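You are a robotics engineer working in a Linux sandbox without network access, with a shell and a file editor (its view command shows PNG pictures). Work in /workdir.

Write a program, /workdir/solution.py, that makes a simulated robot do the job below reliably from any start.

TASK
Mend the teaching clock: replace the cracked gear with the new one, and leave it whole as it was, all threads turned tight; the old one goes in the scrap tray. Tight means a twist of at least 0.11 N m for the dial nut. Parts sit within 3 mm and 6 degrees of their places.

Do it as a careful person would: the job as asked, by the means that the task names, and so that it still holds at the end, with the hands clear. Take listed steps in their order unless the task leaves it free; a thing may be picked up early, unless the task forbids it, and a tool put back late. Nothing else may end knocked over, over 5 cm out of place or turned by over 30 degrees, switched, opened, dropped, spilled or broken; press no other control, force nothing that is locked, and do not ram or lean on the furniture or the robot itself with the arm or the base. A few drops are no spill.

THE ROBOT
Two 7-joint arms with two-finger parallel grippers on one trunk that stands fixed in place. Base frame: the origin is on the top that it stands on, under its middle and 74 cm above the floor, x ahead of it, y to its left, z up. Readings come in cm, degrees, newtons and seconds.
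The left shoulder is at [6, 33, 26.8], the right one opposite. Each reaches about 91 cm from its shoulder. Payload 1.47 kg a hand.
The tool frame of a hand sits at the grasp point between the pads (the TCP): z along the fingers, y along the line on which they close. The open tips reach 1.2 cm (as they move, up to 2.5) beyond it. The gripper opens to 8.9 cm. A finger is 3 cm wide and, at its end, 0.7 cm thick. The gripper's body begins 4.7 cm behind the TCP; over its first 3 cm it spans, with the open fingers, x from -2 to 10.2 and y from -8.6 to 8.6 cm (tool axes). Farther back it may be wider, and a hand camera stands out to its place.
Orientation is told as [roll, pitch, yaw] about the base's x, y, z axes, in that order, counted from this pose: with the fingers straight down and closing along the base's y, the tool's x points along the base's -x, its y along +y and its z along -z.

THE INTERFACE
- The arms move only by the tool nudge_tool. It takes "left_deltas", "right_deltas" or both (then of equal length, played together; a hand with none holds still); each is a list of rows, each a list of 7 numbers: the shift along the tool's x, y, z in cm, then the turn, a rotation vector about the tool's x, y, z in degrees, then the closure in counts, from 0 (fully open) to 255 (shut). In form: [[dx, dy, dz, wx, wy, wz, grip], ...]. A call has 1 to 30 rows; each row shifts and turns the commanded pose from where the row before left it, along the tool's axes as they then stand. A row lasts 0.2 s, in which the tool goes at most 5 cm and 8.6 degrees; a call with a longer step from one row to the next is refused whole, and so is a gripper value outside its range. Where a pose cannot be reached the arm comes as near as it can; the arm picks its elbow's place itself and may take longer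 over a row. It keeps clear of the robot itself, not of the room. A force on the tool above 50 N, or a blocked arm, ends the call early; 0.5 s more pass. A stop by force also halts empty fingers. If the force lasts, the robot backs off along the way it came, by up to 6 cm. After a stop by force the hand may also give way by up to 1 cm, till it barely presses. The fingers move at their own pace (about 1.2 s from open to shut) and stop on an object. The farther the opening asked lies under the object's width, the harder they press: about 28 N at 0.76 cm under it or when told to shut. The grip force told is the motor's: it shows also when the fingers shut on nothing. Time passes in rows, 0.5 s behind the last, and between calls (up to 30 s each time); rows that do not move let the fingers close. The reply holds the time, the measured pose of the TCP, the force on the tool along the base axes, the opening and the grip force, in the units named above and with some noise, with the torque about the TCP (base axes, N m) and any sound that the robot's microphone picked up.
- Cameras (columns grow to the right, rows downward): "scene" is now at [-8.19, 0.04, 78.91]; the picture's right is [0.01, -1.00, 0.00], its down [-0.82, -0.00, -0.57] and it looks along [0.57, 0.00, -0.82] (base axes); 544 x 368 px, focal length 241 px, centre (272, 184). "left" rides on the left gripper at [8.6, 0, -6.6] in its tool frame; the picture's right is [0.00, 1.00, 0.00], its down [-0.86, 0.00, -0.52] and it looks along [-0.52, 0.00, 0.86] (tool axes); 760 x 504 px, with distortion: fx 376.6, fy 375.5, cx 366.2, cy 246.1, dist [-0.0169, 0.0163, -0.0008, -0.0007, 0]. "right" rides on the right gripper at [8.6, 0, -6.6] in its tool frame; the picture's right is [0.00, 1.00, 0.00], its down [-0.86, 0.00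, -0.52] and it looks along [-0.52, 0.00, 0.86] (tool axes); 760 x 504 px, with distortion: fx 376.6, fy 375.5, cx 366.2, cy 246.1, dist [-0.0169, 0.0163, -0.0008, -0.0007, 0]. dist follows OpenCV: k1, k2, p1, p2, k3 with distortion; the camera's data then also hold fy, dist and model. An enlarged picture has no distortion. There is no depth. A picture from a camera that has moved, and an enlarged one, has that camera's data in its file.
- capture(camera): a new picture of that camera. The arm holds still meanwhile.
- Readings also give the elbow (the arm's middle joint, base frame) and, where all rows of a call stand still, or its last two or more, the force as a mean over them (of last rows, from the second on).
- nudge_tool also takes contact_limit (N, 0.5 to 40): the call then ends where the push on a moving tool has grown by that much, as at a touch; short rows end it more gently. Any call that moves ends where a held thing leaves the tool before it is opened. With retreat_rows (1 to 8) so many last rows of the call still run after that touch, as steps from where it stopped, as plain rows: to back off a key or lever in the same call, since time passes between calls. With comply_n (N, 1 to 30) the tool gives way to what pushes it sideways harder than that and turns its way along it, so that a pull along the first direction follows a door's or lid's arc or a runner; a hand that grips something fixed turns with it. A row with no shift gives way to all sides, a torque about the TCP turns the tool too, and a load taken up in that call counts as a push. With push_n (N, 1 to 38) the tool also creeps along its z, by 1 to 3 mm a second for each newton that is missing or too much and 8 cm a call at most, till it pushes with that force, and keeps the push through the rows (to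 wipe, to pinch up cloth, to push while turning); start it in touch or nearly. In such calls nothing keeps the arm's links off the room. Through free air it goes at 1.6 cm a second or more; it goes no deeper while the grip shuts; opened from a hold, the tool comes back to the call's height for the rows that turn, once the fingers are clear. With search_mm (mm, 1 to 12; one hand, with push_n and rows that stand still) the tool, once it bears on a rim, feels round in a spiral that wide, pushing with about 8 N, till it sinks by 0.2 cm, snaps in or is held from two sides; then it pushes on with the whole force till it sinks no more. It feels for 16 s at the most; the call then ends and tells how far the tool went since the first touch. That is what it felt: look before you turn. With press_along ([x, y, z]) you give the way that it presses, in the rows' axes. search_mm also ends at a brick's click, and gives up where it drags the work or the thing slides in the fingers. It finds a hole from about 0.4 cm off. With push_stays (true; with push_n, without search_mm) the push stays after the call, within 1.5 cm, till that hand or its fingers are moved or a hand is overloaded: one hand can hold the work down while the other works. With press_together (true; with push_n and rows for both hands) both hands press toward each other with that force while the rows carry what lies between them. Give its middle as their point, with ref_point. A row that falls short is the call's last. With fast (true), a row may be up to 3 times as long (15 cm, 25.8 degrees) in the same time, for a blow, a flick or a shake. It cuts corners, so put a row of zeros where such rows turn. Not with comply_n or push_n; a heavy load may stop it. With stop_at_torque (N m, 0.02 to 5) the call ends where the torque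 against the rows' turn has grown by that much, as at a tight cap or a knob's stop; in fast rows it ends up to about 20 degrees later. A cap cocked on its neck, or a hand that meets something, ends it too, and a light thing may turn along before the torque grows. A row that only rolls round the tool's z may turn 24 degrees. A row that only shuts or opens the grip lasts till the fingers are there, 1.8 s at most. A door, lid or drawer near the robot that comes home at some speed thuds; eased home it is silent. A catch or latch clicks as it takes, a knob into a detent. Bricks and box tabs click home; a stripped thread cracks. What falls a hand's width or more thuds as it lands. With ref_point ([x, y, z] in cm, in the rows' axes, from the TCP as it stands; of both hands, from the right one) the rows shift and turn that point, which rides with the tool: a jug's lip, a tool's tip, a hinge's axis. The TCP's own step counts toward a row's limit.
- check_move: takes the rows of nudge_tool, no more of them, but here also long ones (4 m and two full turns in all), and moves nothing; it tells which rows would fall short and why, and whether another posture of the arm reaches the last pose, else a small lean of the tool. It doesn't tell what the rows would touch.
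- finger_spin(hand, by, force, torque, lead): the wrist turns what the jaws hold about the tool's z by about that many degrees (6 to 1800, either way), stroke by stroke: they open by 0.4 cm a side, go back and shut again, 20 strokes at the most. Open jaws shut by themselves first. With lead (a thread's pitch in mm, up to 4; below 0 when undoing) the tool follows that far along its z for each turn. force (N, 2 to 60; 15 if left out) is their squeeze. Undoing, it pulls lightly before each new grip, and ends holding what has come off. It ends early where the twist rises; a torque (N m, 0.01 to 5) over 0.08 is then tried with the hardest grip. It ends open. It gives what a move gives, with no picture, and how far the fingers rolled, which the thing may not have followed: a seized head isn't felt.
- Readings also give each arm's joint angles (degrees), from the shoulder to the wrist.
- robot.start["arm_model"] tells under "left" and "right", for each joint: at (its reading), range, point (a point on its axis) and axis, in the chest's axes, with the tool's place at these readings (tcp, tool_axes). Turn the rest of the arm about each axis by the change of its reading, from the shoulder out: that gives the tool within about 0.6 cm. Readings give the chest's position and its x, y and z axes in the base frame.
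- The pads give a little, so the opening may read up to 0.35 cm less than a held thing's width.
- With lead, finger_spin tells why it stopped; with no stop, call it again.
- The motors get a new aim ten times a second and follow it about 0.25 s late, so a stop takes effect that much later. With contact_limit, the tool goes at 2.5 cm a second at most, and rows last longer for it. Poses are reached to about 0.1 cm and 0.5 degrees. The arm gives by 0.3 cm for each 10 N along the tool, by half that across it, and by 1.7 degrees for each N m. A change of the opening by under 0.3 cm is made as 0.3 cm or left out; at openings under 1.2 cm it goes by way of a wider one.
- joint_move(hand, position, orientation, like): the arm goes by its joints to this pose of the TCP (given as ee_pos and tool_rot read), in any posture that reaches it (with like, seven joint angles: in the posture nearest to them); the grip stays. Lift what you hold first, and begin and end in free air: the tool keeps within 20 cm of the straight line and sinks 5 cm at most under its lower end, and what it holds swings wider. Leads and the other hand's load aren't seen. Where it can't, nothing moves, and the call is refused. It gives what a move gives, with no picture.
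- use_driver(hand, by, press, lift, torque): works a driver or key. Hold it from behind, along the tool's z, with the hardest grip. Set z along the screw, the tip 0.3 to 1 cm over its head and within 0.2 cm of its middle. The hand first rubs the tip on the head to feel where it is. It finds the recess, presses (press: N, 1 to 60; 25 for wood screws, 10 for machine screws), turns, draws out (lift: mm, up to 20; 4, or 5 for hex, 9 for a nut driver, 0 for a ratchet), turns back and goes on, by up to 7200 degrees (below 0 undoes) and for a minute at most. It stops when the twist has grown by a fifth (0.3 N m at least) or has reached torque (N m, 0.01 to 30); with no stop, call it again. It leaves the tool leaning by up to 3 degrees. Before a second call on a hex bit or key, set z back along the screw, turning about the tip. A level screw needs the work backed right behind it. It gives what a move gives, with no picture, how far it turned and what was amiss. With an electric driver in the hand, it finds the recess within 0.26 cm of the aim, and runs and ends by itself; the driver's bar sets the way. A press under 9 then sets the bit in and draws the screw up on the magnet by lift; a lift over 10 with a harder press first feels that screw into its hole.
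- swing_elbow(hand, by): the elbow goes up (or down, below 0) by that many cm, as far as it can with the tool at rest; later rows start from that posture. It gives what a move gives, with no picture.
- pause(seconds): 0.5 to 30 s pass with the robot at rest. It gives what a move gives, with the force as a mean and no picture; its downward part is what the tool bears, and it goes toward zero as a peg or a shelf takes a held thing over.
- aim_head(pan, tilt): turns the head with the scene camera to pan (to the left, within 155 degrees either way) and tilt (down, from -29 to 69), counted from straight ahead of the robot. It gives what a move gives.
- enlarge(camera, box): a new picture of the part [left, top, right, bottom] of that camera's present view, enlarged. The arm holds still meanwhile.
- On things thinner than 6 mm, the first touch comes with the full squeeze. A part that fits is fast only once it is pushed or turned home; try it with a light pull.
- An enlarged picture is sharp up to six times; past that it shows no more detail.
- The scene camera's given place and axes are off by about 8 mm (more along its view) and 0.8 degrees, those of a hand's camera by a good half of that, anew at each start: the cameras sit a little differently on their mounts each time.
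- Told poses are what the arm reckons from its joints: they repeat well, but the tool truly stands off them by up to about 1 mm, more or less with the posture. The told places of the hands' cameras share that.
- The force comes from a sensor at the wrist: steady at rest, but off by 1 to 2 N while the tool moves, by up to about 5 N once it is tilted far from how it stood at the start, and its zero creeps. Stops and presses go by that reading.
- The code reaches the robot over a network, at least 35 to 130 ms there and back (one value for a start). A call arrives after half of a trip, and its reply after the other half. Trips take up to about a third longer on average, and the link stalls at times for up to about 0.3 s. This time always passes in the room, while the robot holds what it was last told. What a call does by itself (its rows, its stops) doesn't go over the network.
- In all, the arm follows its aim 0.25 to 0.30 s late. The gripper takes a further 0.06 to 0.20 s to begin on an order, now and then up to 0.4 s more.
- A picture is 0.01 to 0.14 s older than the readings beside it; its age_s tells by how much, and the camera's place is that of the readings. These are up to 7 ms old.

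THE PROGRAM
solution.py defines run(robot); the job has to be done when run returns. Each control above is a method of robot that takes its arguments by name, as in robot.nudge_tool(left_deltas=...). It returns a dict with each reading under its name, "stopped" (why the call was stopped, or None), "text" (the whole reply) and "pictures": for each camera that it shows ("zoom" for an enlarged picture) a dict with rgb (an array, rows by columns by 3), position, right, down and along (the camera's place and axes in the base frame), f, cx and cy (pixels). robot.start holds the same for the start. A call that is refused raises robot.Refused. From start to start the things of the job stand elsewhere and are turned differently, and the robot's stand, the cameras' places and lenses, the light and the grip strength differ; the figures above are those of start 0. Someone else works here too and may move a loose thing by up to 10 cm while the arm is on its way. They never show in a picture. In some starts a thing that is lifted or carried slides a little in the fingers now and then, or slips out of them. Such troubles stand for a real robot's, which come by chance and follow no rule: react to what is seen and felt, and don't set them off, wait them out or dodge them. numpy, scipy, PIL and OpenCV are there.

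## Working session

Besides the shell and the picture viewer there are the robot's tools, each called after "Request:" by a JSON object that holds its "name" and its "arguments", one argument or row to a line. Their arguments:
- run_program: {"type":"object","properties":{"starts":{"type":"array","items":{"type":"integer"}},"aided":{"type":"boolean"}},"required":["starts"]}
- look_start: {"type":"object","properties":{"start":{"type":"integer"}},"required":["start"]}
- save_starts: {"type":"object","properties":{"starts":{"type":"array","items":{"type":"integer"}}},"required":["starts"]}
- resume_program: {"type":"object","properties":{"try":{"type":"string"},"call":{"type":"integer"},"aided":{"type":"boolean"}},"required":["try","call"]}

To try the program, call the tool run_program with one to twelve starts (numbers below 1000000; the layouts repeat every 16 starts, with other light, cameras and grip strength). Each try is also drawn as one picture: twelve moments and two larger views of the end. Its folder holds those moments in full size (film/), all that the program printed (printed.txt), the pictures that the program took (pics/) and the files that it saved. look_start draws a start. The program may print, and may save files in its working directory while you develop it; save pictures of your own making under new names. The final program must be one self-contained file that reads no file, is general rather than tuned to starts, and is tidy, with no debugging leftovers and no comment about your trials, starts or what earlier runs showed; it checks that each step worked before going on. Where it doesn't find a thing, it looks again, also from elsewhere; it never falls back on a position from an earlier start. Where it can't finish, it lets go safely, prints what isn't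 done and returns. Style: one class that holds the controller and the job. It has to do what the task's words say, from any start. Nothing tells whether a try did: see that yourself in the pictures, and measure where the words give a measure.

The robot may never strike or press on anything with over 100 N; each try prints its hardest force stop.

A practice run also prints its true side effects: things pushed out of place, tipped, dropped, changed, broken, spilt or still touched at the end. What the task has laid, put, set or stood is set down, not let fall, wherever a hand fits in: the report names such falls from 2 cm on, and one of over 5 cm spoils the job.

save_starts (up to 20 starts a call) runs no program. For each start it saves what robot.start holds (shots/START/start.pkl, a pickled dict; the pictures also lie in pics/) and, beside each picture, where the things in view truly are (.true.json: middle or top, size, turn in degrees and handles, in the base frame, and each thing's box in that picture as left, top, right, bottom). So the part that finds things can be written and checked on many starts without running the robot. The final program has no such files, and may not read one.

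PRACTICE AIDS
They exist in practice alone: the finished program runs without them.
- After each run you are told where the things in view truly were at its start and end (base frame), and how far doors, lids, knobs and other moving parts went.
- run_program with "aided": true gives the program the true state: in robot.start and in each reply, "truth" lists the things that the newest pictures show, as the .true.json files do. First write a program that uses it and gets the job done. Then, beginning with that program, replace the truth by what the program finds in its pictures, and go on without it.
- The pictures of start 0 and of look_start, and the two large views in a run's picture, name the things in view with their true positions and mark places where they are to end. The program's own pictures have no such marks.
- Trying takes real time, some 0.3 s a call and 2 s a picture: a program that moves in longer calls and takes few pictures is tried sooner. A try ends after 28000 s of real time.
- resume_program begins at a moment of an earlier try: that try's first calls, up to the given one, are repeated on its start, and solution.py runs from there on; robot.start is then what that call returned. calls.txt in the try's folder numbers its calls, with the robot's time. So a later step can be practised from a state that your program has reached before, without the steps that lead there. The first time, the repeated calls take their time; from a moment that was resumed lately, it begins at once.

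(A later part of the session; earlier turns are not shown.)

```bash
        position, axes = self.holding_pose((place, upright), self.hold)
        if self.tilt(-axes[:, 2]) > 6:
            return False
        self.travel((np.r_[position[:2], TRAVEL_Z], axes))
        for attempt in range(4):
            if not self.line_up(upright) or self.tilt(-self.tool()[1][:, 2]) > 6:
                return False
            self.shift(-UP * 1.0, 0.1, contact_limit=4)
            if attempt == 3:
                self.play([np.zeros(6)] * 3, push_n=6, search_mm=2)
            if self.held_pose()[0][2] < PARTS[NUT].pin - 0.1 or attempt == 3:
                break
            self.shift(UP * 0.35)
        self.shift(-UP * 0.1)
        self.stack.append(NUT)
        self.poses[NUT] = self.seat(NUT)
        self.held, sink = None, PITCH * 2 * WRIST_RANGE / 360
        for count in range(14):
            bears = self.stroke(-WRIST_RANGE - self.roll_of(self.tool()), 23 if count < 6 else 10, -sink, stop_at_torque=0.07)
            if bears and self.tighten():
                return True
            self.regrip_nut(WRIST_RANGE, 7.5)
        return True

    def twist_reading(self):
        self.play([np.zeros(6)] * 2)
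        return self.reading("moment")[2]

    def tighten(self):
        """Turns the nut on in small steps, reading the twist; tells whether it took any."""
        self.jaws(4.0)
        self.stroke(60 - self.roll_of(self.tool()))
        self.move(self.rolled(self.on_clock(0, 0, 7.4 + TIP), 60))
        zero = self.twist_reading()
        self.jaws(0)
        self.twist = 0.0
        for step in range(45):
            self.play([[0, 0, 0, 0, 0, 3], np.zeros(6), np.zeros(6)])
            self.twist = max(self.twist, self.reading("moment")[2] - zero)
            if self.twist > TIGHTEN_TO or step > 14 and self.twist < 0.05:
                break
        return self.twist > TIGHT + 0.02

    # ------------------------------------------------------------------ the job

    def put_away(self, name):
        """Takes a part off the clock, or from wherever it lies, and lays it aside."""
        if name == NUT and name in self.stack:
            self.unscrew()
        else:
            self.take(name, (self.tray, self.seat(name)[1]) if name == OLD_GEAR else self.free_place(name))
        if name == OLD_GEAR:
            self.scrap()
        else:
            self.park()

    def put_on(self, name):
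        """Takes a part and mounts it; a part that will not go on as it is held is laid down again."""
        self.take(name, self.seat(name))
        if not (self.screw_on() if name == NUT else self.slide_on(name)):
            self.shift(UP * max(TRAVEL_Z - self.tool()[0][2], 0.1), 0.4, contact_limit=10)
            return self.park()
        if name not in self.stack:
            self.stack.append(name)
        self.poses[name] = self.seat(name)
        self.let_go()
        self.check_clock()
        if name == NUT and self.twist < TIGHT + 0.02:
            self.misfits.add(NUT)

    def next_step(self):
        """Does what the clock needs next; tells whether there was anything to do."""
        goal = [NEW_GEAR, HOUR, MINUTE, NUT]
        sound = self.stack == goal[:len(self.stack)] and not self.misfits
        wanted = goal[len(self.stack)] if sound and len(self.stack) < len(goal) else None
        in_the_way = sorted(self.strays - {wanted} - set(self.stack))
        if in_the_way:
            self.put_away(in_the_way[0])
        elif not sound:
            self.put_away(self.stack[-1])
        elif not self.scrapped:
            self.put_away(OLD_GEAR)
        elif wanted:
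            self.put_on(wanted)
        else:
            return False
        return True

    def note_loss(self):
        """Opens the empty fingers and marks the part that got away."""
        name, self.held = self.held, None
        if name:
            self.poses[name] = self.tool()[0], self.poses[name][1]
            self.strays.add(name)
            self.misfits.discard(name)
            self.stack = [other for other in self.stack if other != name]
        self.jaws(4.0)

    def withdraw(self):
        """Lays down whatever is still held and takes the hand clear."""
        for step in (lambda: self.held and self.park(), lambda: self.let_go(4.5), lambda: self.rise(28)):
            try:
                step()
            except (Trouble, self.robot.Refused):
                self.held = None

    def mend(self):
        try:
            self.find_clock()
            self.choose_arm()
            self.survey()
            for _ in range(30):
                try:
                    if not self.next_step():
                        print(f"The clock is mended; the nut took {self.twist:.2f} N m.")
                        break
                except Slipped:
                    self.note_loss()
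            else:
                raise Trouble("too many steps went wrong")
        except (Trouble, self.robot.Refused) as trouble:
            missing = [name for name in (NEW_GEAR, HOUR, MINUTE, NUT) if name not in self.stack or name in self.misfits]
            print(f"Not finished: {trouble}. Not mounted rightly: {', '.join(missing) or 'nothing'}. "
                  f"The cracked gear is {'' if self.scrapped else 'not '}in the tray.")
        self.withdraw()


def run(robot):
    ClockMender(robot).mend()
E
python - <<'E'
s=open('a_head.py').read()
s=s.replace("saturation=0.45, discs","saturation=0.45, shade=(0.55, 1), discs").replace("saturation=0.33, discs","saturation=0.33, shade=(0.4, 1), discs").replace("saturation=0.27,","saturation=0.27, shade=(0.3, 0.58),").replace("saturation=0.42,","saturation=0.42, shade=(0.58, 1),")
open('a_head.py','w').write(s)
E
cat > z_dev.py <<'E'


# ---- development tracing (not part of the final program)
import pickle as _pickle, time as _time, traceback as _tb, functools as _ft
_LOG = open("log.txt", "w"); _VIEWS = []; _DEPTH = [0]; _N = [0]
def _fmt(m, x):
    if isinstance(x, tuple) and len(x) == 2 and isinstance(x[1], np.ndarray) and x[1].shape == (3, 3):
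        if m.dial is None: return str(np.round(x[0], 2))
        e = Rotation.from_matrix(m.turn(-UP * m.dial[2]) @ x[1]).as_euler("xyz", degrees=True)
        return "<%.2f %.2f %.2f|%.1f %.1f %.1f>" % (*m.in_clock(x[0]), *e)
    if isinstance(x, (tuple, list)): return "(" + ",".join(_fmt(m, y) for y in x[:4]) + ")"
    if isinstance(x, np.ndarray): return str(np.round(x, 2)) if x.size < 7 else "arr"
    if isinstance(x, (float, np.floating)): return "%.2f" % x
    if isinstance(x, SimpleNamespace): return "v%s" % getattr(x, "n", "")
    return str(x)
def _say(*a): print(" " * _DEPTH[0], *a, sep="", file=_LOG, flush=True)
def _trace(name, big):
    f = getattr(ClockMender, name)
    @_ft.wraps(f)
    def g(m, *a, **k):
        head = "%s(%s)" % (name, ",".join(_fmt(m, x) for x in a))
        if big: _say("> t=%.0f #%d " % (m.state["t"], _N[0]), head); _DEPTH[0] += 1
        try: r = f(m, *a, **k)
        except Exception as e:
            if big: _DEPTH[0] -= 1
            _say("! ", name, " ", repr(e)); raise
        if big: _DEPTH[0] -= 1
        extra = ""
        if name == "check_hold": extra = " hold %s %s at %s" % (np.round(m.hold[0], 2), np.round(Rotation.from_matrix(m.hold[1] @ np.diag([1., -1, -1])).as_rotvec(degrees=True), 1), _fmt(m, m.held_pose()))
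        if name in ("follow_dial", "calibrate", "find_clock"): extra = " dial %s" % np.round(m.dial, 2) + (" mount %s" % np.round(m.mount, 2) if name == "calibrate" else "")
        if name == "tighten": extra = " twist %.3f" % m.twist
        if name == "check_clock": extra = " misfits %s" % m.misfits
        if r is not None or extra: _say("= ", name if big else head, " ", _fmt(m, r), extra)
        return r
    setattr(ClockMender, name, g)
for _n in "find_clock choose_arm survey search approach close_on lift lower park scrap check_clock line_up slide_on unscrew screw_on tighten put_away put_on note_loss withdraw turn_over".split():
    if hasattr(ClockMender, _n): _trace(_n, True)
for _n in "calibrate find_tray follow_dial look_for any_pose check_hold free_place nut_is_free".split(): _trace(_n, False)
_call = ClockMender.call
def _traced_call(m, control, **k):
    _N[0] += 1
    r = _call(m, control, **k); h = m.hand
    if control not in ("capture", "enlarge", "check_move"):
        rows = k.get(h + "_deltas", []); opts = {a: b for a, b in k.items() if "deltas" not in a and a not in ("position", "orientation", "like", "hand")}
        snd = r["text"].split("sound")[-1][:60].replace("\n", " ") if "sound" in r["text"] else ""
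        _say(". #%d t=%.1f n%d %s %s roll %.0f F%s Mz %.2f op %.2f q3,5,7 %s %s %s" % (_N[0], r["t"], len(rows), "".join("%s=%s" % (a[:4], b) for a, b in opts.items()), _fmt(m, m.tool()), m.roll_of(m.tool()),
             m.reading("wrist_force"), m.reading("moment")[2], m.reading("opening"), np.round(m.reading("joint angles"))[2::2], ("STOP " + r["stopped"].split("): ")[-1][:38]) if r["stopped"] else "", snd))
    return r
ClockMender.call = _traced_call
_view_of = ClockMender.view_of
def _traced_view(m, picture, on_hand):
    v = _view_of(m, picture, on_hand); v.n = len(_VIEWS)
    _VIEWS.append(dict(picture=picture, on_hand=on_hand, tool=v.tool, opening=v.opening, dial=m.dial, mount=m.mount, white=m.white, held=m.held, hold=m.hold, truth=m.state.get("truth"), call=_N[0], hand=m.hand))
    return v
ClockMender.view_of = _traced_view
def run(robot):
    t0 = _time.time()
    try: (globals().get("dev_main") or (lambda r: ClockMender(r).mend()))(robot)
    except Exception: _say(_tb.format_exc()); print(_tb.format_exc()[-600:])
    _say("wall %.0f" % (_time.time() - t0)); _pickle.dump(_VIEWS, open("log.pkl", "wb"))
E
cat > ../build.sh <<'E'
#!/bin/bash
cd /workdir/src
cat a_head.py a_head2.py b_vision.py c_find.py d_motion.py > /workdir/dev/final.py
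if [ "$1" = final ]; then cp /workdir/dev/final.py /workdir/solution.py; else cat /workdir/dev/final.py z_dev.py $1 > /workdir/solution.py; fi
python -m py_compile /workdir/solution.py && wc -l /workdir/dev/final.py
E
chmod +x ../build.sh; ../build.sh; cd ../dev; sed -i "s#^src=.*#src=open('/workdir/dev/final.py').read()#" t0.py
cat > t4.py <<'E'
from t0 import *
ims=[]
for s in (0,1,2,3,4,6,8,12):
    m,L=prep(s); m.robot=types.SimpleNamespace(start=pickle.load(open(f'../shots/{s}/start.pkl','rb'))); m.hand='left' if s==8 else 'right'
    vs=[m.v(L[i]) for i in range(5)]; m.tray=m.find_tray(vs); m.map_board(vs); m.strays=set(); m.poses={}
    out=[m.in_clock(m.tray).round(1)]
    l=[l for l in L if l[0]=='put cracked gear'][0]; t=m.find_tray([m.v(l)]); out.append(None if t is None else m.in_clock(t).round(1))
    for n in (S.NEW_GEAR,S.NUT,S.MINUTE,S.HOUR,S.OLD_GEAR):
        out.append([(m.in_clock(b.spot)[:2].round(0).tolist(),round(float(b.misfit),2)) for v in vs[:1]+vs[3:4] for b in m.blobs(v,n)])
    for n in (S.NUT,S.MINUTE,S.HOUR):
        m.poses[n]=m.free_place(n); out.append(m.in_clock(m.poses[n][0])[:2].round(1))
    print(s,*out)
    ims.append(np.clip(m.bare[1]*50+(m.bare[1]>0)*50,0,255).astype(np.uint8)[::-1])
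save('a.png',tile(ims,4,1.2))
E
export OMP_NUM_THREADS=1; python t4.py
```

```text
1192 /workdir/dev/final.py
0 [-23.7   8.    1.2] [-24.    7.7   1.2] [([-2.0, 0.0], 0.74), ([18.0, -7.0], 0.25), ([3.0, 2.0], 0.7)] [([-2.0, 0.0], 0.2), ([3.0, 2.0], 0.21)] [([-1.0, 9.0], 0.7), ([2.0, 11.0], 0.65)] [([1.0, -0.0], 0.72), ([-1.0, -1.0], 0.74)] [([-0.0, -6.0], 0.53), ([1.0, -6.0], 0.51)] [-12.7 -10.2] [16.3  0.6] [-18.7  -7. ]
1 [-23.5   7.8   1.2] [-24.    7.8   1.2] [([-1.0, 2.0], 0.66), ([18.0, -7.0], 0.28), ([3.0, -1.0], 0.6)] [([-1.0, 1.0], 0.26), ([3.0, -1.0], 0.29)] [([-0.0, 10.0], 0.66), ([2.0, 9.0], 0.49)] [([1.0, -1.0], 0.68), ([-1.0, 0.0], 0.7)] [([-0.0, -5.0], 0.28), ([-0.0, -6.0], 0.57)] [16.1  1.8] [-15.7  -4. ] [-15.5 -10.4]
2 [-23.5   7.7   1.2] [-23.7   8.2   1.2] [([-2.0, -0.0], 0.74), ([18.0, -7.0], 0.16), ([2.0, 3.0], 0.72)] [([-2.0, -0.0], 0.22), ([2.0, 2.0], 0.21)] [([-1.0, 9.0], 0.65), ([1.0, 11.0], 0.68)] [([1.0, 0.0], 0.71), ([-1.0, -1.0], 0.75)] [([-0.0, -6.0], 0.58), ([1.0, -5.0], 0.36)] [-12.5 -10.4] [-15.9  -4.2] [17.1  1.6]
3 [-23.8   7.8   1.2] [-23.8   8.    1.2] [([18.0, -7.0], 0.1), ([0.0, 2.0], 0.78), ([18.0, -6.0], 0.34), ([2.0, -3.0], 0.7)] [([0.0, 2.0], 0.18), ([2.0, -3.0], 0.21), ([18.0, -6.0], 0.52)] [([0.0, 10.0], 0.72), ([1.0, 8.0], 0.53)] [([-0.0, -1.0], 0.71), ([-1.0, -0.0], 0.76)] [([-0.0, -5.0], 0.4), ([2.0, -3.0], 0.71)] [-12.9  -9.8] [-15.7  -4. ] [17.1  0.8]
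4 [-23.5   7.8   1.2] [-23.8   7.8   1.2] [([-2.0, -0.0], 0.76), ([18.0, -7.0], 0.16), ([2.0, 2.0], 0.68)] [([-2.0, -0.0], 0.2), ([2.0, 2.0], 0.21)] [([-1.0, 9.0], 0.65)] [([1.0, 0.0], 0.71), ([-1.0, -1.0], 0.75)] [([-1.0, -6.0], 0.57), ([1.0, -5.0], 0.37)] [-12.5 -10.4] [-15.9  -4. ] [17.3  0.8]
6 [-24.5   8.    1.2] [-23.8   7.8   1.2] [([-2.0, 0.0], 0.7), ([18.0, -7.0], 0.25), ([3.0, 1.0], 0.64)] [([-2.0, 0.0], 0.24), ([3.0, 1.0], 0.26)] [([-1.0, 9.0], 0.69), ([2.0, 10.0], 0.64)] [([1.0, -0.0], 0.72), ([-1.0, -0.0], 0.71)] [([-0.0, -6.0], 0.46), ([1.0, -6.0], 0.46)] [-15.7  -4.2] [16.7  0.6] [-16.3 -10.4]
8 [-24.    7.7   1.2] [-23.8   8.    1.2] [([18.0, -7.0], 0.12), ([-0.0, 2.0], 0.76), ([2.0, -3.0], 0.71), ([18.0, -5.0], 0.85)] [([-0.0, 2.0], 0.18), ([18.0, -5.0], 0.01), ([2.0, -3.0], 0.21)] [([-0.0, 10.0], 0.72), ([1.0, 8.0], 0.54)] [([0.0, -1.0], 0.74), ([-1.0, 0.0], 0.74)] [([0.0, -5.0], 0.45), ([2.0, -3.0], 0.73)] [-12.9  -9.8] [-15.7  -4. ] [16.7  0.8]
12 [-23.7   7.7   1.2] [-23.5   8.    1.2] [([18.0, -8.0], 0.18), ([-0.0, 2.0], 0.73), ([2.0, -3.0], 0.68)] [([-0.0, 2.0], 0.21), ([2.0, -3.0], 0.23), ([18.0, -4.0], 0.48)] [([-0.0, 10.0], 0.72), ([1.0, 8.0], 0.52)] [([1.0, -1.0], 0.71), ([-1.0, 0.0], 0.72)] [([-0.0, -5.0], 0.35), ([2.0, -3.0], 0.69)] [-12.9  -9.8] [-15.7  -4. ] [16.7  0.8]
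```

View /workdir/pics/a.png

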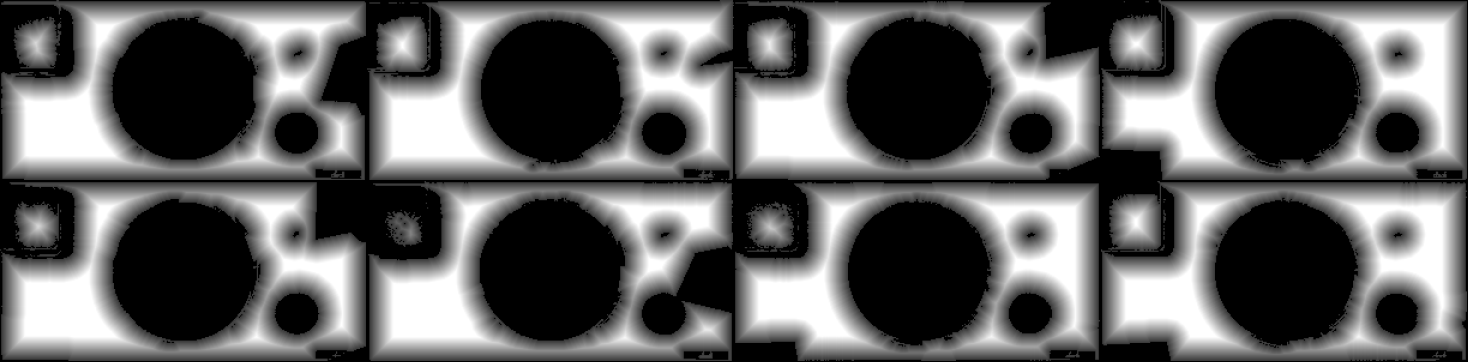

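```bash
cd /workdir; ls; cat build.sh; wc -l src/*; cat src/a_head.py src/a_head2.py src/b_vision.py
```

```text
__pycache__
build.sh
dev
pics
runs
shots
solution.py
src
start0
#!/bin/bash
cd /workdir/src
cat a_head.py a_head2.py b_vision.py c_find.py d_motion.py > /workdir/dev/final.py
if [ "$1" = final ]; then cp /workdir/dev/final.py /workdir/solution.py; else cat /workdir/dev/final.py z_dev.py $1 > /workdir/solution.py; fi
python -m py_compile /workdir/solution.py && wc -l /workdir/dev/final.py
   54 src/a_head.py
   19 src/a_head2.py
  331 src/b_vision.py
  104 src/c_find.py
  684 src/d_motion.py
   60 src/z_dev.py
 1252 total
"""Mends the teaching clock: swaps the cracked gear for the new one and rebuilds the dial.

Lengths are in cm, angles in degrees. A pose is a pair (position, rotation matrix) in the base
frame. The clock's frame has x toward the 3 and y toward the 12. A part's frame lies in the middle
of its underside, with z along its bore and x along its pointer.
"""
from types import SimpleNamespace

import cv2
import numpy as np
from scipy.optimize import least_squares
from scipy.spatial.transform import Rotation

NUT, MINUTE, HOUR, OLD_GEAR, NEW_GEAR = "dial nut", "minute hand", "hour hand", "cracked gear", "new gear"

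# hue, saturation: its colour.  discs: (radius, bottom, top).  pointer: (half width, neck, barb, tip, bottom, top).
# width: what the jaws read on it.  bite: height of the finger tips on it.  seat, turn: its place on the clock.
# pin: height of the top of the pin that it slides over.
GEAR = dict(discs=[(3.24, 0.05, 0.45), (0.95, 0, 2.1)], pointer=None, width=1.6, bite=0.8,
            seat=(0, -4.2, 2.8), turn=0, pin=4.4)
PARTS = {
    NUT: SimpleNamespace(hue=(25, 56), saturation=0.45, shade=(0.55, 1), discs=[(1.37, 0, 1.17)], pointer=None,
                         width=2.7, bite=0.2, seat=(0, 0, 7.2), turn=0, pin=8.3),
    MINUTE: SimpleNamespace(hue=(205, 250), saturation=0.33, shade=(0.4, 1), discs=[(1.08, 0, 1.07)],
                            pointer=(0.3, 7.58, 0.61, 9.18, 0.12, 0.44),
                            width=2.2, bite=0.2, seat=(0, 0, 5.98), turn=90, pin=8.3),
    HOUR: SimpleNamespace(hue=(338, 374), saturation=0.33, shade=(0.4, 1), discs=[(3.44, 0.03, 0.47), (1.1, 0, 2.1)],
                          pointer=(0.45, 4.6, 0.82, 6.21, 1.27, 1.57),
                          width=2.2, bite=0.85, seat=(0, 0, 3.82), turn=0, pin=8.3),
    OLD_GEAR: SimpleNamespace(hue=(40, 64), saturation=0.27, shade=(0.3, 0.58), **GEAR),
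    NEW_GEAR: SimpleNamespace(hue=(38, 62), saturation=0.42, shade=(0.58, 1), **GEAR),
}

BOARD_Z, FACE_Z, TRAY_Z = 0.8, 2.8, 1.2      # heights of the board, the dial's face, the tray's floor
BOARD_HALF = np.array([30.5, 15.0])
FACE_RADIUS, DIAL_RADIUS, TRAY_HALF = 10.79, 11.6, 5.5
PITCH = 0.125                                # of the nut's thread
TIGHT, TIGHTEN_TO = 0.11, 0.2                # N m

TIP = 2.55                                   # the finger tips reach this far beyond the TCP
TRAVEL_Z = 13.2                              # TCP height at which a held part clears the arbor
WRIST_RANGE = 145                            # roll either way from "camera away from the shoulder"
UP = np.array([0.0, 0.0, 1.0])


class Trouble(Exception):
    """A step did not work and the job cannot go on."""


class Slipped(Trouble):
    """The part is no longer held well; it has to be found and taken anew."""


class ClockMender:
    def __init__(self, robot):
        self.robot = robot
        self.state = robot.start
        self.hand = "right"
        self.grip = 0
        self.mount = np.zeros(6)             # error of the hand camera's place and axes
        self.white = np.ones(3)              # colour of the dial's face
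        self.dial = None                     # x, y and turn of the dial
        self.tray = None
        self.bare = None                     # points of the board, and their distance from anything on it
        self.poses = {}                      # where each part was seen last
        self.stack = [OLD_GEAR, HOUR, MINUTE, NUT]     # what sits on the clock, from below
        self.misfits = set()                 # parts on the clock that do not sit right
        self.strays = set()                  # parts that got away and lie nobody knows how
        self.held = None
        self.hold = None                     # pose of the held part in the tool's frame
        self.scrapped = False
        self.twist = 0.0

    # ------------------------------------------------------------------ geometry

    @staticmethod
    def turn(vector):
        return Rotation.from_rotvec(vector, degrees=True).as_matrix()

    @staticmethod
    def wrap(angle):
        return (angle + 180) % 360 - 180

    @staticmethod
    def bearing(vector):
        return np.degrees(np.arctan2(vector[1], vector[0]))

    @staticmethod
    def tilt(axis):
        return np.degrees(np.arccos(np.clip(axis[2], -1, 1)))

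    def on_clock(self, x, y, z):
        """Points given in the clock's frame, in the base frame."""
        points = np.stack(np.broadcast_arrays(x, y, z), -1).astype(float)
        return points @ self.turn(UP * self.dial[2]).T + [*self.dial[:2], 0]

    def in_clock(self, point):
        return (point - [*self.dial[:2], 0]) @ self.turn(UP * self.dial[2])

    def seat(self, name):
        part = PARTS[name]
        return self.on_clock(*part.seat), self.turn(UP * (self.dial[2] + part.turn))

    # ------------------------------------------------------------------ cameras

    def view_of(self, picture, on_hand):
        axes = Rotation.from_matrix(np.array([picture[k] for k in ("right", "down", "along")]).T).as_matrix()
        view = SimpleNamespace(
            rgb=picture["rgb"].astype(np.float32), origin=np.array(picture["position"]), axes=axes,
            focal=np.array([picture["f"], picture.get("fy", picture["f"])]),
            centre=np.array([picture["cx"], picture["cy"]]), dist=picture.get("dist"), on_hand=on_hand,
            tool=self.tool(), opening=self.reading("opening"))
        view.hidden = self.finger_mask(view) if on_hand else np.zeros(view.rgb.shape[:2], bool)
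        return view

    def camera(self, view, mount=None):
        """Place and axes of the camera, with the error of its mount taken out."""
        if not view.on_hand:
            return view.origin, view.axes
        mount = self.mount if mount is None else mount
        return view.origin + view.axes @ mount[:3], view.axes @ self.turn(mount[3:])

    @staticmethod
    def distort(view, xy):
        if view.dist is None:
            return xy
        k1, k2, p1, p2, k3 = view.dist
        x, y = xy[..., 0], xy[..., 1]
        r2 = x * x + y * y
        gain = 1 + r2 * (k1 + r2 * (k2 + r2 * k3))
        return np.stack([x * gain + 2 * p1 * x * y + p2 * (r2 + 2 * x * x),
                         y * gain + p1 * (r2 + 2 * y * y) + 2 * p2 * x * y], -1)

    def project(self, view, points):
        origin, axes = self.camera(view)
        local = (points - origin) @ axes
        xy = np.clip(local[..., :2] / np.maximum(local[..., 2:], 1e-3), -2, 2)
        return self.distort(view, xy) * view.focal + view.centre

    def rays(self, view, pixels, mount=None):
        origin, axes = self.camera(view, mount)
        xy = (pixels - view.centre) / view.focal
        xy = 2 * xy - self.distort(view, xy)
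        return origin, np.concatenate([xy, np.ones_like(xy[..., :1])], -1) @ axes.T

    def on_plane(self, view, pixels, z, mount=None):
        origin, rays = self.rays(view, pixels, mount)
        return origin + rays * (z - origin[2]) / np.minimum(rays[..., 2:], -1e-3)

    def sample(self, view, points):
        """Colours at a grid of points, and which of the points the view shows."""
        pixels = self.project(view, points).astype(np.float32)
        shown = cv2.remap((~view.hidden).astype(np.uint8), pixels, None, cv2.INTER_NEAREST)
        return cv2.remap(view.rgb, pixels, None, cv2.INTER_LINEAR), shown > 0

    def finger_mask(self, view):
        position, axes = view.tool
        inner = view.opening / 2 - 0.05
        tip = np.interp(view.opening, [3.3, 5.4, 8.9], [TIP, 2.28, 1.28])
        # Pad, its carrier and the linkage, each as cross sections (half width in x, y from, y to, z).
        pieces = [[(1.5, inner, inner + 0.85, tip), (1.55, inner, inner + 1.1, tip - 4.2)],
                  [(1.0, inner + 0.5, inner + 1.45, tip - 1.75), (1.3, inner + 0.5, inner + 1.9, tip - 4.2)],
                  [(1.4, inner + 0.3, inner + 2.3, tip - 4.1), (2.0, inner * 0.4, 6.5, -4.7)]]
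        mask = np.zeros(view.rgb.shape[:2], np.uint8)
        for side in (-1, 1):
            for piece in pieces:
                corners = np.array([(x, side * y, z) for half, *ys, z in piece for x in (-half, half) for y in ys])
                pixels = self.project(view, position + corners @ axes.T)
                cv2.fillConvexPoly(mask, cv2.convexHull(pixels.round().astype(np.int32)), 1)
        return mask > 0

    def hsv(self, view):
        if not hasattr(view, "hsv"):
            gain = (self.white.mean() / self.white).astype(np.float32)
            smooth = cv2.GaussianBlur(view.rgb, (0, 0), 0.7) * gain + 4
            view.hsv = cv2.cvtColor(smooth / 255, cv2.COLOR_RGB2HSV)
        return view.hsv

    # ------------------------------------------------------------------ seeing the dial

    @staticmethod
    def ring(dial, radius, angle, z):
        angle = np.radians(angle + dial[2])
        return np.stack(np.broadcast_arrays(dial[0] + radius * np.cos(angle), dial[1] + radius * np.sin(angle), z), -1)

    @staticmethod
    def greenness(colours):
        return (colours[..., 1] - colours[..., 0]) / (colours.sum(-1) + 30)

    def spot_dial(self, view):
        """Rough middle of the green ring, or None."""
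        x, y = np.meshgrid(np.arange(0, 110, 0.4), np.arange(-80, 80, 0.4))
        colours, shown = self.sample(view, np.stack([x, y, np.full_like(x, FACE_Z)], -1))
        green = np.clip(self.greenness(colours), -0.05, 0.12) * shown
        radius = np.hypot(*np.mgrid[-30:31, -30:31]) * 0.4
        rim, face = abs(radius - 11.3) < 0.5, abs(radius - 9.8) < 0.5
        score = cv2.filter2D(green, -1, rim / rim.sum() - face / face.sum(), borderType=cv2.BORDER_CONSTANT)
        best = np.unravel_index(score.argmax(), score.shape)
        return np.array([x[best], y[best], 0.0]) if score[best] > 0.025 else None

    def rim_pixels(self, view, dial, z, span):
        """Pixels at which the white face meets the green ring."""
        radii, angles = np.linspace(-span, span, 41) + FACE_RADIUS, np.arange(3, 360, 6.0)
        colours, shown = self.sample(view, self.ring(dial, radii, angles[:, None], z))
        points = []
        for angle, red, green, seen in zip(angles, colours[..., 0], self.greenness(colours), shown):
            drop = np.where(green[6:] - green[:-6] > 0.03, red[:-6] - red[6:], 0)
            first = max(drop.argmax() - 3, 0)
            edge = red[first:first + 13]
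            if drop.max() > 15 and edge[0] > 1.6 * edge[-1] and seen[first:first + 13].all():
                half = (edge[0] + edge[-1]) / 2
                i = np.argmax(edge < half)
                at = first + i - (half - edge[i]) / (edge[i - 1] - edge[i])
                points.append(self.ring(dial, radii[0] + at * span / 20, angle, z))
        return self.project(view, np.reshape(points, (-1, 3)))

    def tick_pixels(self, view, dial, z):
        """Pixels of the minute marks that are in plain sight, and their angles on the dial."""
        angles, across = np.arange(0, 360, 6.0), np.linspace(-2.4, 2.4, 33)
        strips = [self.sample(view, self.ring(dial, r, angles[:, None] + across, z)) for r in (10.0, 10.1, 10.2)]
        colours = np.mean([strip[0] for strip in strips], 0)
        light = colours.mean(-1)
        paper = np.linspace(light[:, :4].mean(1), light[:, -4:].mean(1), len(across)).T + 1
        ink = 1 - light / paper
        weight = np.clip(ink - 0.4 * ink.max(1, keepdims=True), 0, None)
        offset = weight @ across / (weight.sum(1) + 1e-9)
        plain = (strips[1][1].all(1) & (ink.max(1) > 0.08) & (ink.min(1) > -0.15) & (paper.min(1) > 50)
                 & (abs(paper[:, 0] / paper[:, -1] - 1) < 0.1)
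                 & ((np.ptp(colours, axis=-1) / (colours.max(-1) + 1)).max(1) < 0.35))
        return self.project(view, self.ring(dial, 10.1, angles + offset, z)[plain]), angles[plain]

    def numerals_turn(self, view, dial, z):
        """By how much the red numerals stand turned against the given dial."""
        drawing = np.zeros((600, 600), np.float32)
        for hour in range(1, 13):
            (width, height), _ = cv2.getTextSize(str(hour), cv2.FONT_HERSHEY_SIMPLEX, 1.4, 4)
            x, y = 300 + 212 * np.sin(hour * np.pi / 6), 300 - 212 * np.cos(hour * np.pi / 6)
            cv2.putText(drawing, str(hour), (int(x - width / 2) + 2, int(y + height / 2) - 1),
                        cv2.FONT_HERSHEY_SIMPLEX, 1.4, 1.0, 4)
        radii, angles = np.linspace(7.3, 9.6, 20)[:, None], np.arange(0, 360, 0.5)
        spots = (300 + self.ring((0, 0, 0), radii, angles, 0)[..., :2] * [25, -25]).astype(np.float32)
        wanted = cv2.remap(cv2.GaussianBlur(drawing, (0, 0), 2.5), spots, None, cv2.INTER_LINEAR)
        colours, shown = self.sample(view, self.ring(dial, radii, angles, z))
        red = -self.greenness(colours)
        red = np.clip(red - np.median(red[shown]), 0, 0.15) * shown
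        wanted -= cv2.blur(wanted, (15, 9))
        match = np.fft.irfft(np.fft.rfft(red) * np.fft.rfft(wanted).conj()).sum(0)
        return angles[match.argmax()]

    def dial_errors(self, view, marks, dial, z, mount=None):
        rim, ticks, angles = marks
        radial = np.linalg.norm(self.on_plane(view, rim, z - 0.03, mount)[:, :2] - dial[:2], axis=1) - FACE_RADIUS
        spots, angles = self.on_plane(view, ticks, z, mount)[:, :2] - dial[:2], np.radians(angles + dial[2])
        return np.r_[radial, spots[:, 1] * np.cos(angles) - spots[:, 0] * np.sin(angles)]

    def measure_dial(self, view, dial, known_turn=True):
        """The dial's (x, y, turn) and height as this view shows them, and the marks used; or None."""
        state = np.r_[dial, FACE_Z]
        for span in (1.6, 0.7, 0.45):
            marks = self.rim_pixels(view, state, state[3], span), np.zeros((0, 2)), np.zeros(0)
            if len(marks[0]) < 15:
                return None
            if span < 0.5:
                if not known_turn:
                    state[2] = self.wrap(state[2] + self.numerals_turn(view, state, state[3]))
                marks = marks[0], *self.tick_pixels(view, state, state[3])
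            start = state
            result = least_squares(lambda s: np.r_[self.dial_errors(view, marks, s, s[3]), 0.01 * (s - start)],
                                   start, loss="soft_l1", f_scale=0.03)
            state = result.x
        return (state[:3], state[3], marks) if np.median(abs(result.fun)) < 0.1 else None

    def calibrate(self, views):
        """Fits the hand camera's mount and the dial's pose to views from several sides."""
        seen = []
        for view in views:
            rough = self.spot_dial(view)
            found = self.measure_dial(view, rough, known_turn=False) if rough is not None else None
            if found:
                seen.append((view, *found))
        agreeing = max(([other for other in seen if abs(self.wrap(other[1][2] - one[1][2])) < 4] for one in seen),
                       key=len, default=[])
        if len(agreeing) < 3:
            return False
        # Unknowns: the mount, the dial, and a small shift for each view, since the arm's readings are a little off.
        spread = np.r_[0.5, 0.5, 0.7, 0.5, 0.5, 0.5, 99, 99, 99, np.full(3 * len(agreeing), 0.04)]
        start = np.r_[np.zeros(6), agreeing[0][1], np.zeros(3 * len(agreeing))]

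        def errors(s):
            gaps = [self.dial_errors(view, marks, s[6:9] + [*shift[:2], 0], FACE_Z + shift[2], s[:6])
                    for (view, _, _, marks), shift in zip(agreeing, s[9:].reshape(-1, 3))]
            return np.r_[0.5 * np.arcsinh(np.concatenate(gaps) / 0.025), (s - start) / spread]

        result = least_squares(errors, start)
        if np.median(abs(result.fun)) > 0.6:
            return False
        self.mount, self.dial = result.x[:6], result.x[6:9]
        colours, shown = self.sample(agreeing[0][0], self.ring(self.dial, np.array([[9.6]]), np.arange(360), FACE_Z))
        self.white = np.median(colours[shown], 0)
        for view in views:
            view.hidden = self.finger_mask(view)
        return True

    # ------------------------------------------------------------------ seeing the parts

    def colour_mask(self, view, name):
        part, hsv = PARTS[name], self.hsv(view)
        low, high = part.hue
        return ((hsv[..., 0] - low) % 360 < high - low) & (hsv[..., 1] > part.saturation) & ~view.hidden

    def outline_gap(self, name, pose, origin, rays):
        """How far each ray passes outside the part (below zero: through it)."""
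        part, (position, axes) = PARTS[name], pose
        origin, rays = (origin - position) @ axes, rays @ axes
        slope = rays[:, :2] / np.copysign(np.maximum(abs(rays[:, 2:]), 1e-3), rays[:, 2:])
        gaps = []
        for radius, bottom, top in part.discs:
            start, run = origin[:2] + slope * (bottom - origin[2]), slope * (top - bottom)
            share = np.clip(-(start * run).sum(1) / ((run * run).sum(1) + 1e-9), 0, 1)
            gaps.append(np.hypot(*(start + share[:, None] * run).T) - radius)
        if part.pointer:
            half, neck, barb, tip, bottom, top = part.pointer
            for z in np.linspace(bottom, top, 3):
                x, y = (origin[:2] + slope * (z - origin[2])).T
                gaps.append(np.max([abs(y) - half, -x, x - neck], 0))
                gaps.append(np.maximum(neck - x, (abs(y) * (tip - neck) + (x - tip) * barb) / np.hypot(tip - neck, barb)))
        return np.min(gaps, 0)

    @staticmethod
    def sharpen(view, mask, edge):
        """Moves edge pixels to where the colour is halfway between inside and outside."""
        soft = cv2.GaussianBlur(mask.astype(np.float32), (0, 0), 2)
        columns, rows = edge.astype(int).T
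        normal = np.c_[cv2.Sobel(soft, -1, 1, 0)[rows, columns], cv2.Sobel(soft, -1, 0, 1)[rows, columns]]
        normal /= np.linalg.norm(normal, axis=1, keepdims=True) + 1e-9
        for _ in range(2):
            line = edge[:, None] + normal[:, None] * np.linspace(-2.5, 2.5, 11)[:, None]
            colours = cv2.remap(view.rgb, line.astype(np.float32), None, cv2.INTER_LINEAR, borderMode=cv2.BORDER_REPLICATE)
            change = colours[:, -1] - colours[:, 0]
            share = np.einsum("nkc,nc->nk", colours - colours[:, :1], change) / ((change ** 2).sum(1)[:, None] + 1e-6)
            edge = edge + normal * 5.5 * (0.5 - np.clip(share, 0, 1).mean(1, keepdims=True))
        return edge

    def silhouette(self, view, name, position):
        """Rays along the edge of the part's colour, and a grid of rays with what they meet."""
        radius = PARTS[name].discs[0][0]
        scale = view.focal[0] / np.linalg.norm(position - view.origin)
        mask = self.colour_mask(view, name).astype(np.uint8)
        if radius > 3:
            teeth = 2 * int(np.ceil(0.3 * scale)) + 1
            mask = cv2.morphologyEx(mask, cv2.MORPH_CLOSE, cv2.getStructuringElement(cv2.MORPH_ELLIPSE, (teeth, teeth)))
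        margin = 2 * int(np.ceil(0.06 * scale)) + 3
        unsure = cv2.dilate(view.hidden.astype(np.uint8), np.ones((margin, margin))) > 0
        rows, columns = np.nonzero((mask[:, 1:] != mask[:, :-1]) & ~unsure[:, 1:])
        edge = np.c_[columns + 0.5, rows]
        rows, columns = np.nonzero((mask[1:] != mask[:-1]) & ~unsure[1:])
        edge = np.r_[edge, np.c_[columns, rows + 0.5]][:30000]
        if radius < 3 and len(edge):
            edge = self.sharpen(view, mask, edge)
        step = max(1, int(0.12 * scale))
        rows, columns = np.mgrid[:mask.shape[0]:step, :mask.shape[1]:step].reshape(2, -1)
        pixels = np.c_[columns, rows]
        near = np.linalg.norm(pixels - self.project(view, position), axis=1) < 14 * scale
        keep = near & ~unsure[rows, columns]
        hsv = self.hsv(view)[rows[keep], columns[keep]]
        own = mask[rows[keep], columns[keep]] > 0
        origin, edge = self.rays(view, edge)
        return SimpleNamespace(origin=origin, edge=edge, grid=self.rays(view, pixels[keep])[1], own=own,
                               other=~own & (hsv[:, 1] > 0.4) & (hsv[:, 2] > 0.15), cell=(step / scale) ** 2)

    def fit(self, name, shapes, pose, spread, frame=np.eye(3), covered=False):
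        """Lays the part's outline on its silhouettes; gives the pose and a match from 0 to 1.

        spread: how far the pose may be off (three shifts, three turns, along the axes of frame).
        covered: other parts may lie over it.
        """
        def posed(s):
            return pose[0] + frame @ s[:3], self.turn(frame @ s[3:]) @ pose[1]

        spread, state = np.array(spread, float), np.zeros(6)
        for band, soft in ((0.9, 0.25), (0.45, 0.08), (0.2, 0.03)):
            edges = []
            for shape in shapes:
                near = shape.edge[abs(self.outline_gap(name, posed(state), shape.origin, shape.edge)) < band]
                edges.append((shape.origin, near[::len(near) // 250 + 1]))
            count = sum(len(rays) for _, rays in edges)
            if count < 25:
                return pose, 0.0

            def errors(s):
                at = posed(s * spread)
                gap = np.concatenate([self.outline_gap(name, at, *edge) for edge in edges]) / soft
                return np.r_[np.sign(gap) * np.sqrt(np.log1p(gap ** 2) * 60 * len(shapes) / count), s]

            state = least_squares(errors, state / spread, max_nfev=12, ftol=1e-3).x * spread
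        both = either = area = 0
        for shape in shapes:
            gap = self.outline_gap(name, posed(state), shape.origin, shape.grid)
            inside = (gap < 0) & ~(shape.other & covered)
            both += (inside & shape.own).sum()
            either += (inside | shape.own & (gap < 0.5)).sum()
            area += inside.sum() * shape.cell / len(shapes)
        return posed(state), both / either if area > 0.6 * PARTS[name].discs[0][0] ** 2 else 0.0
```

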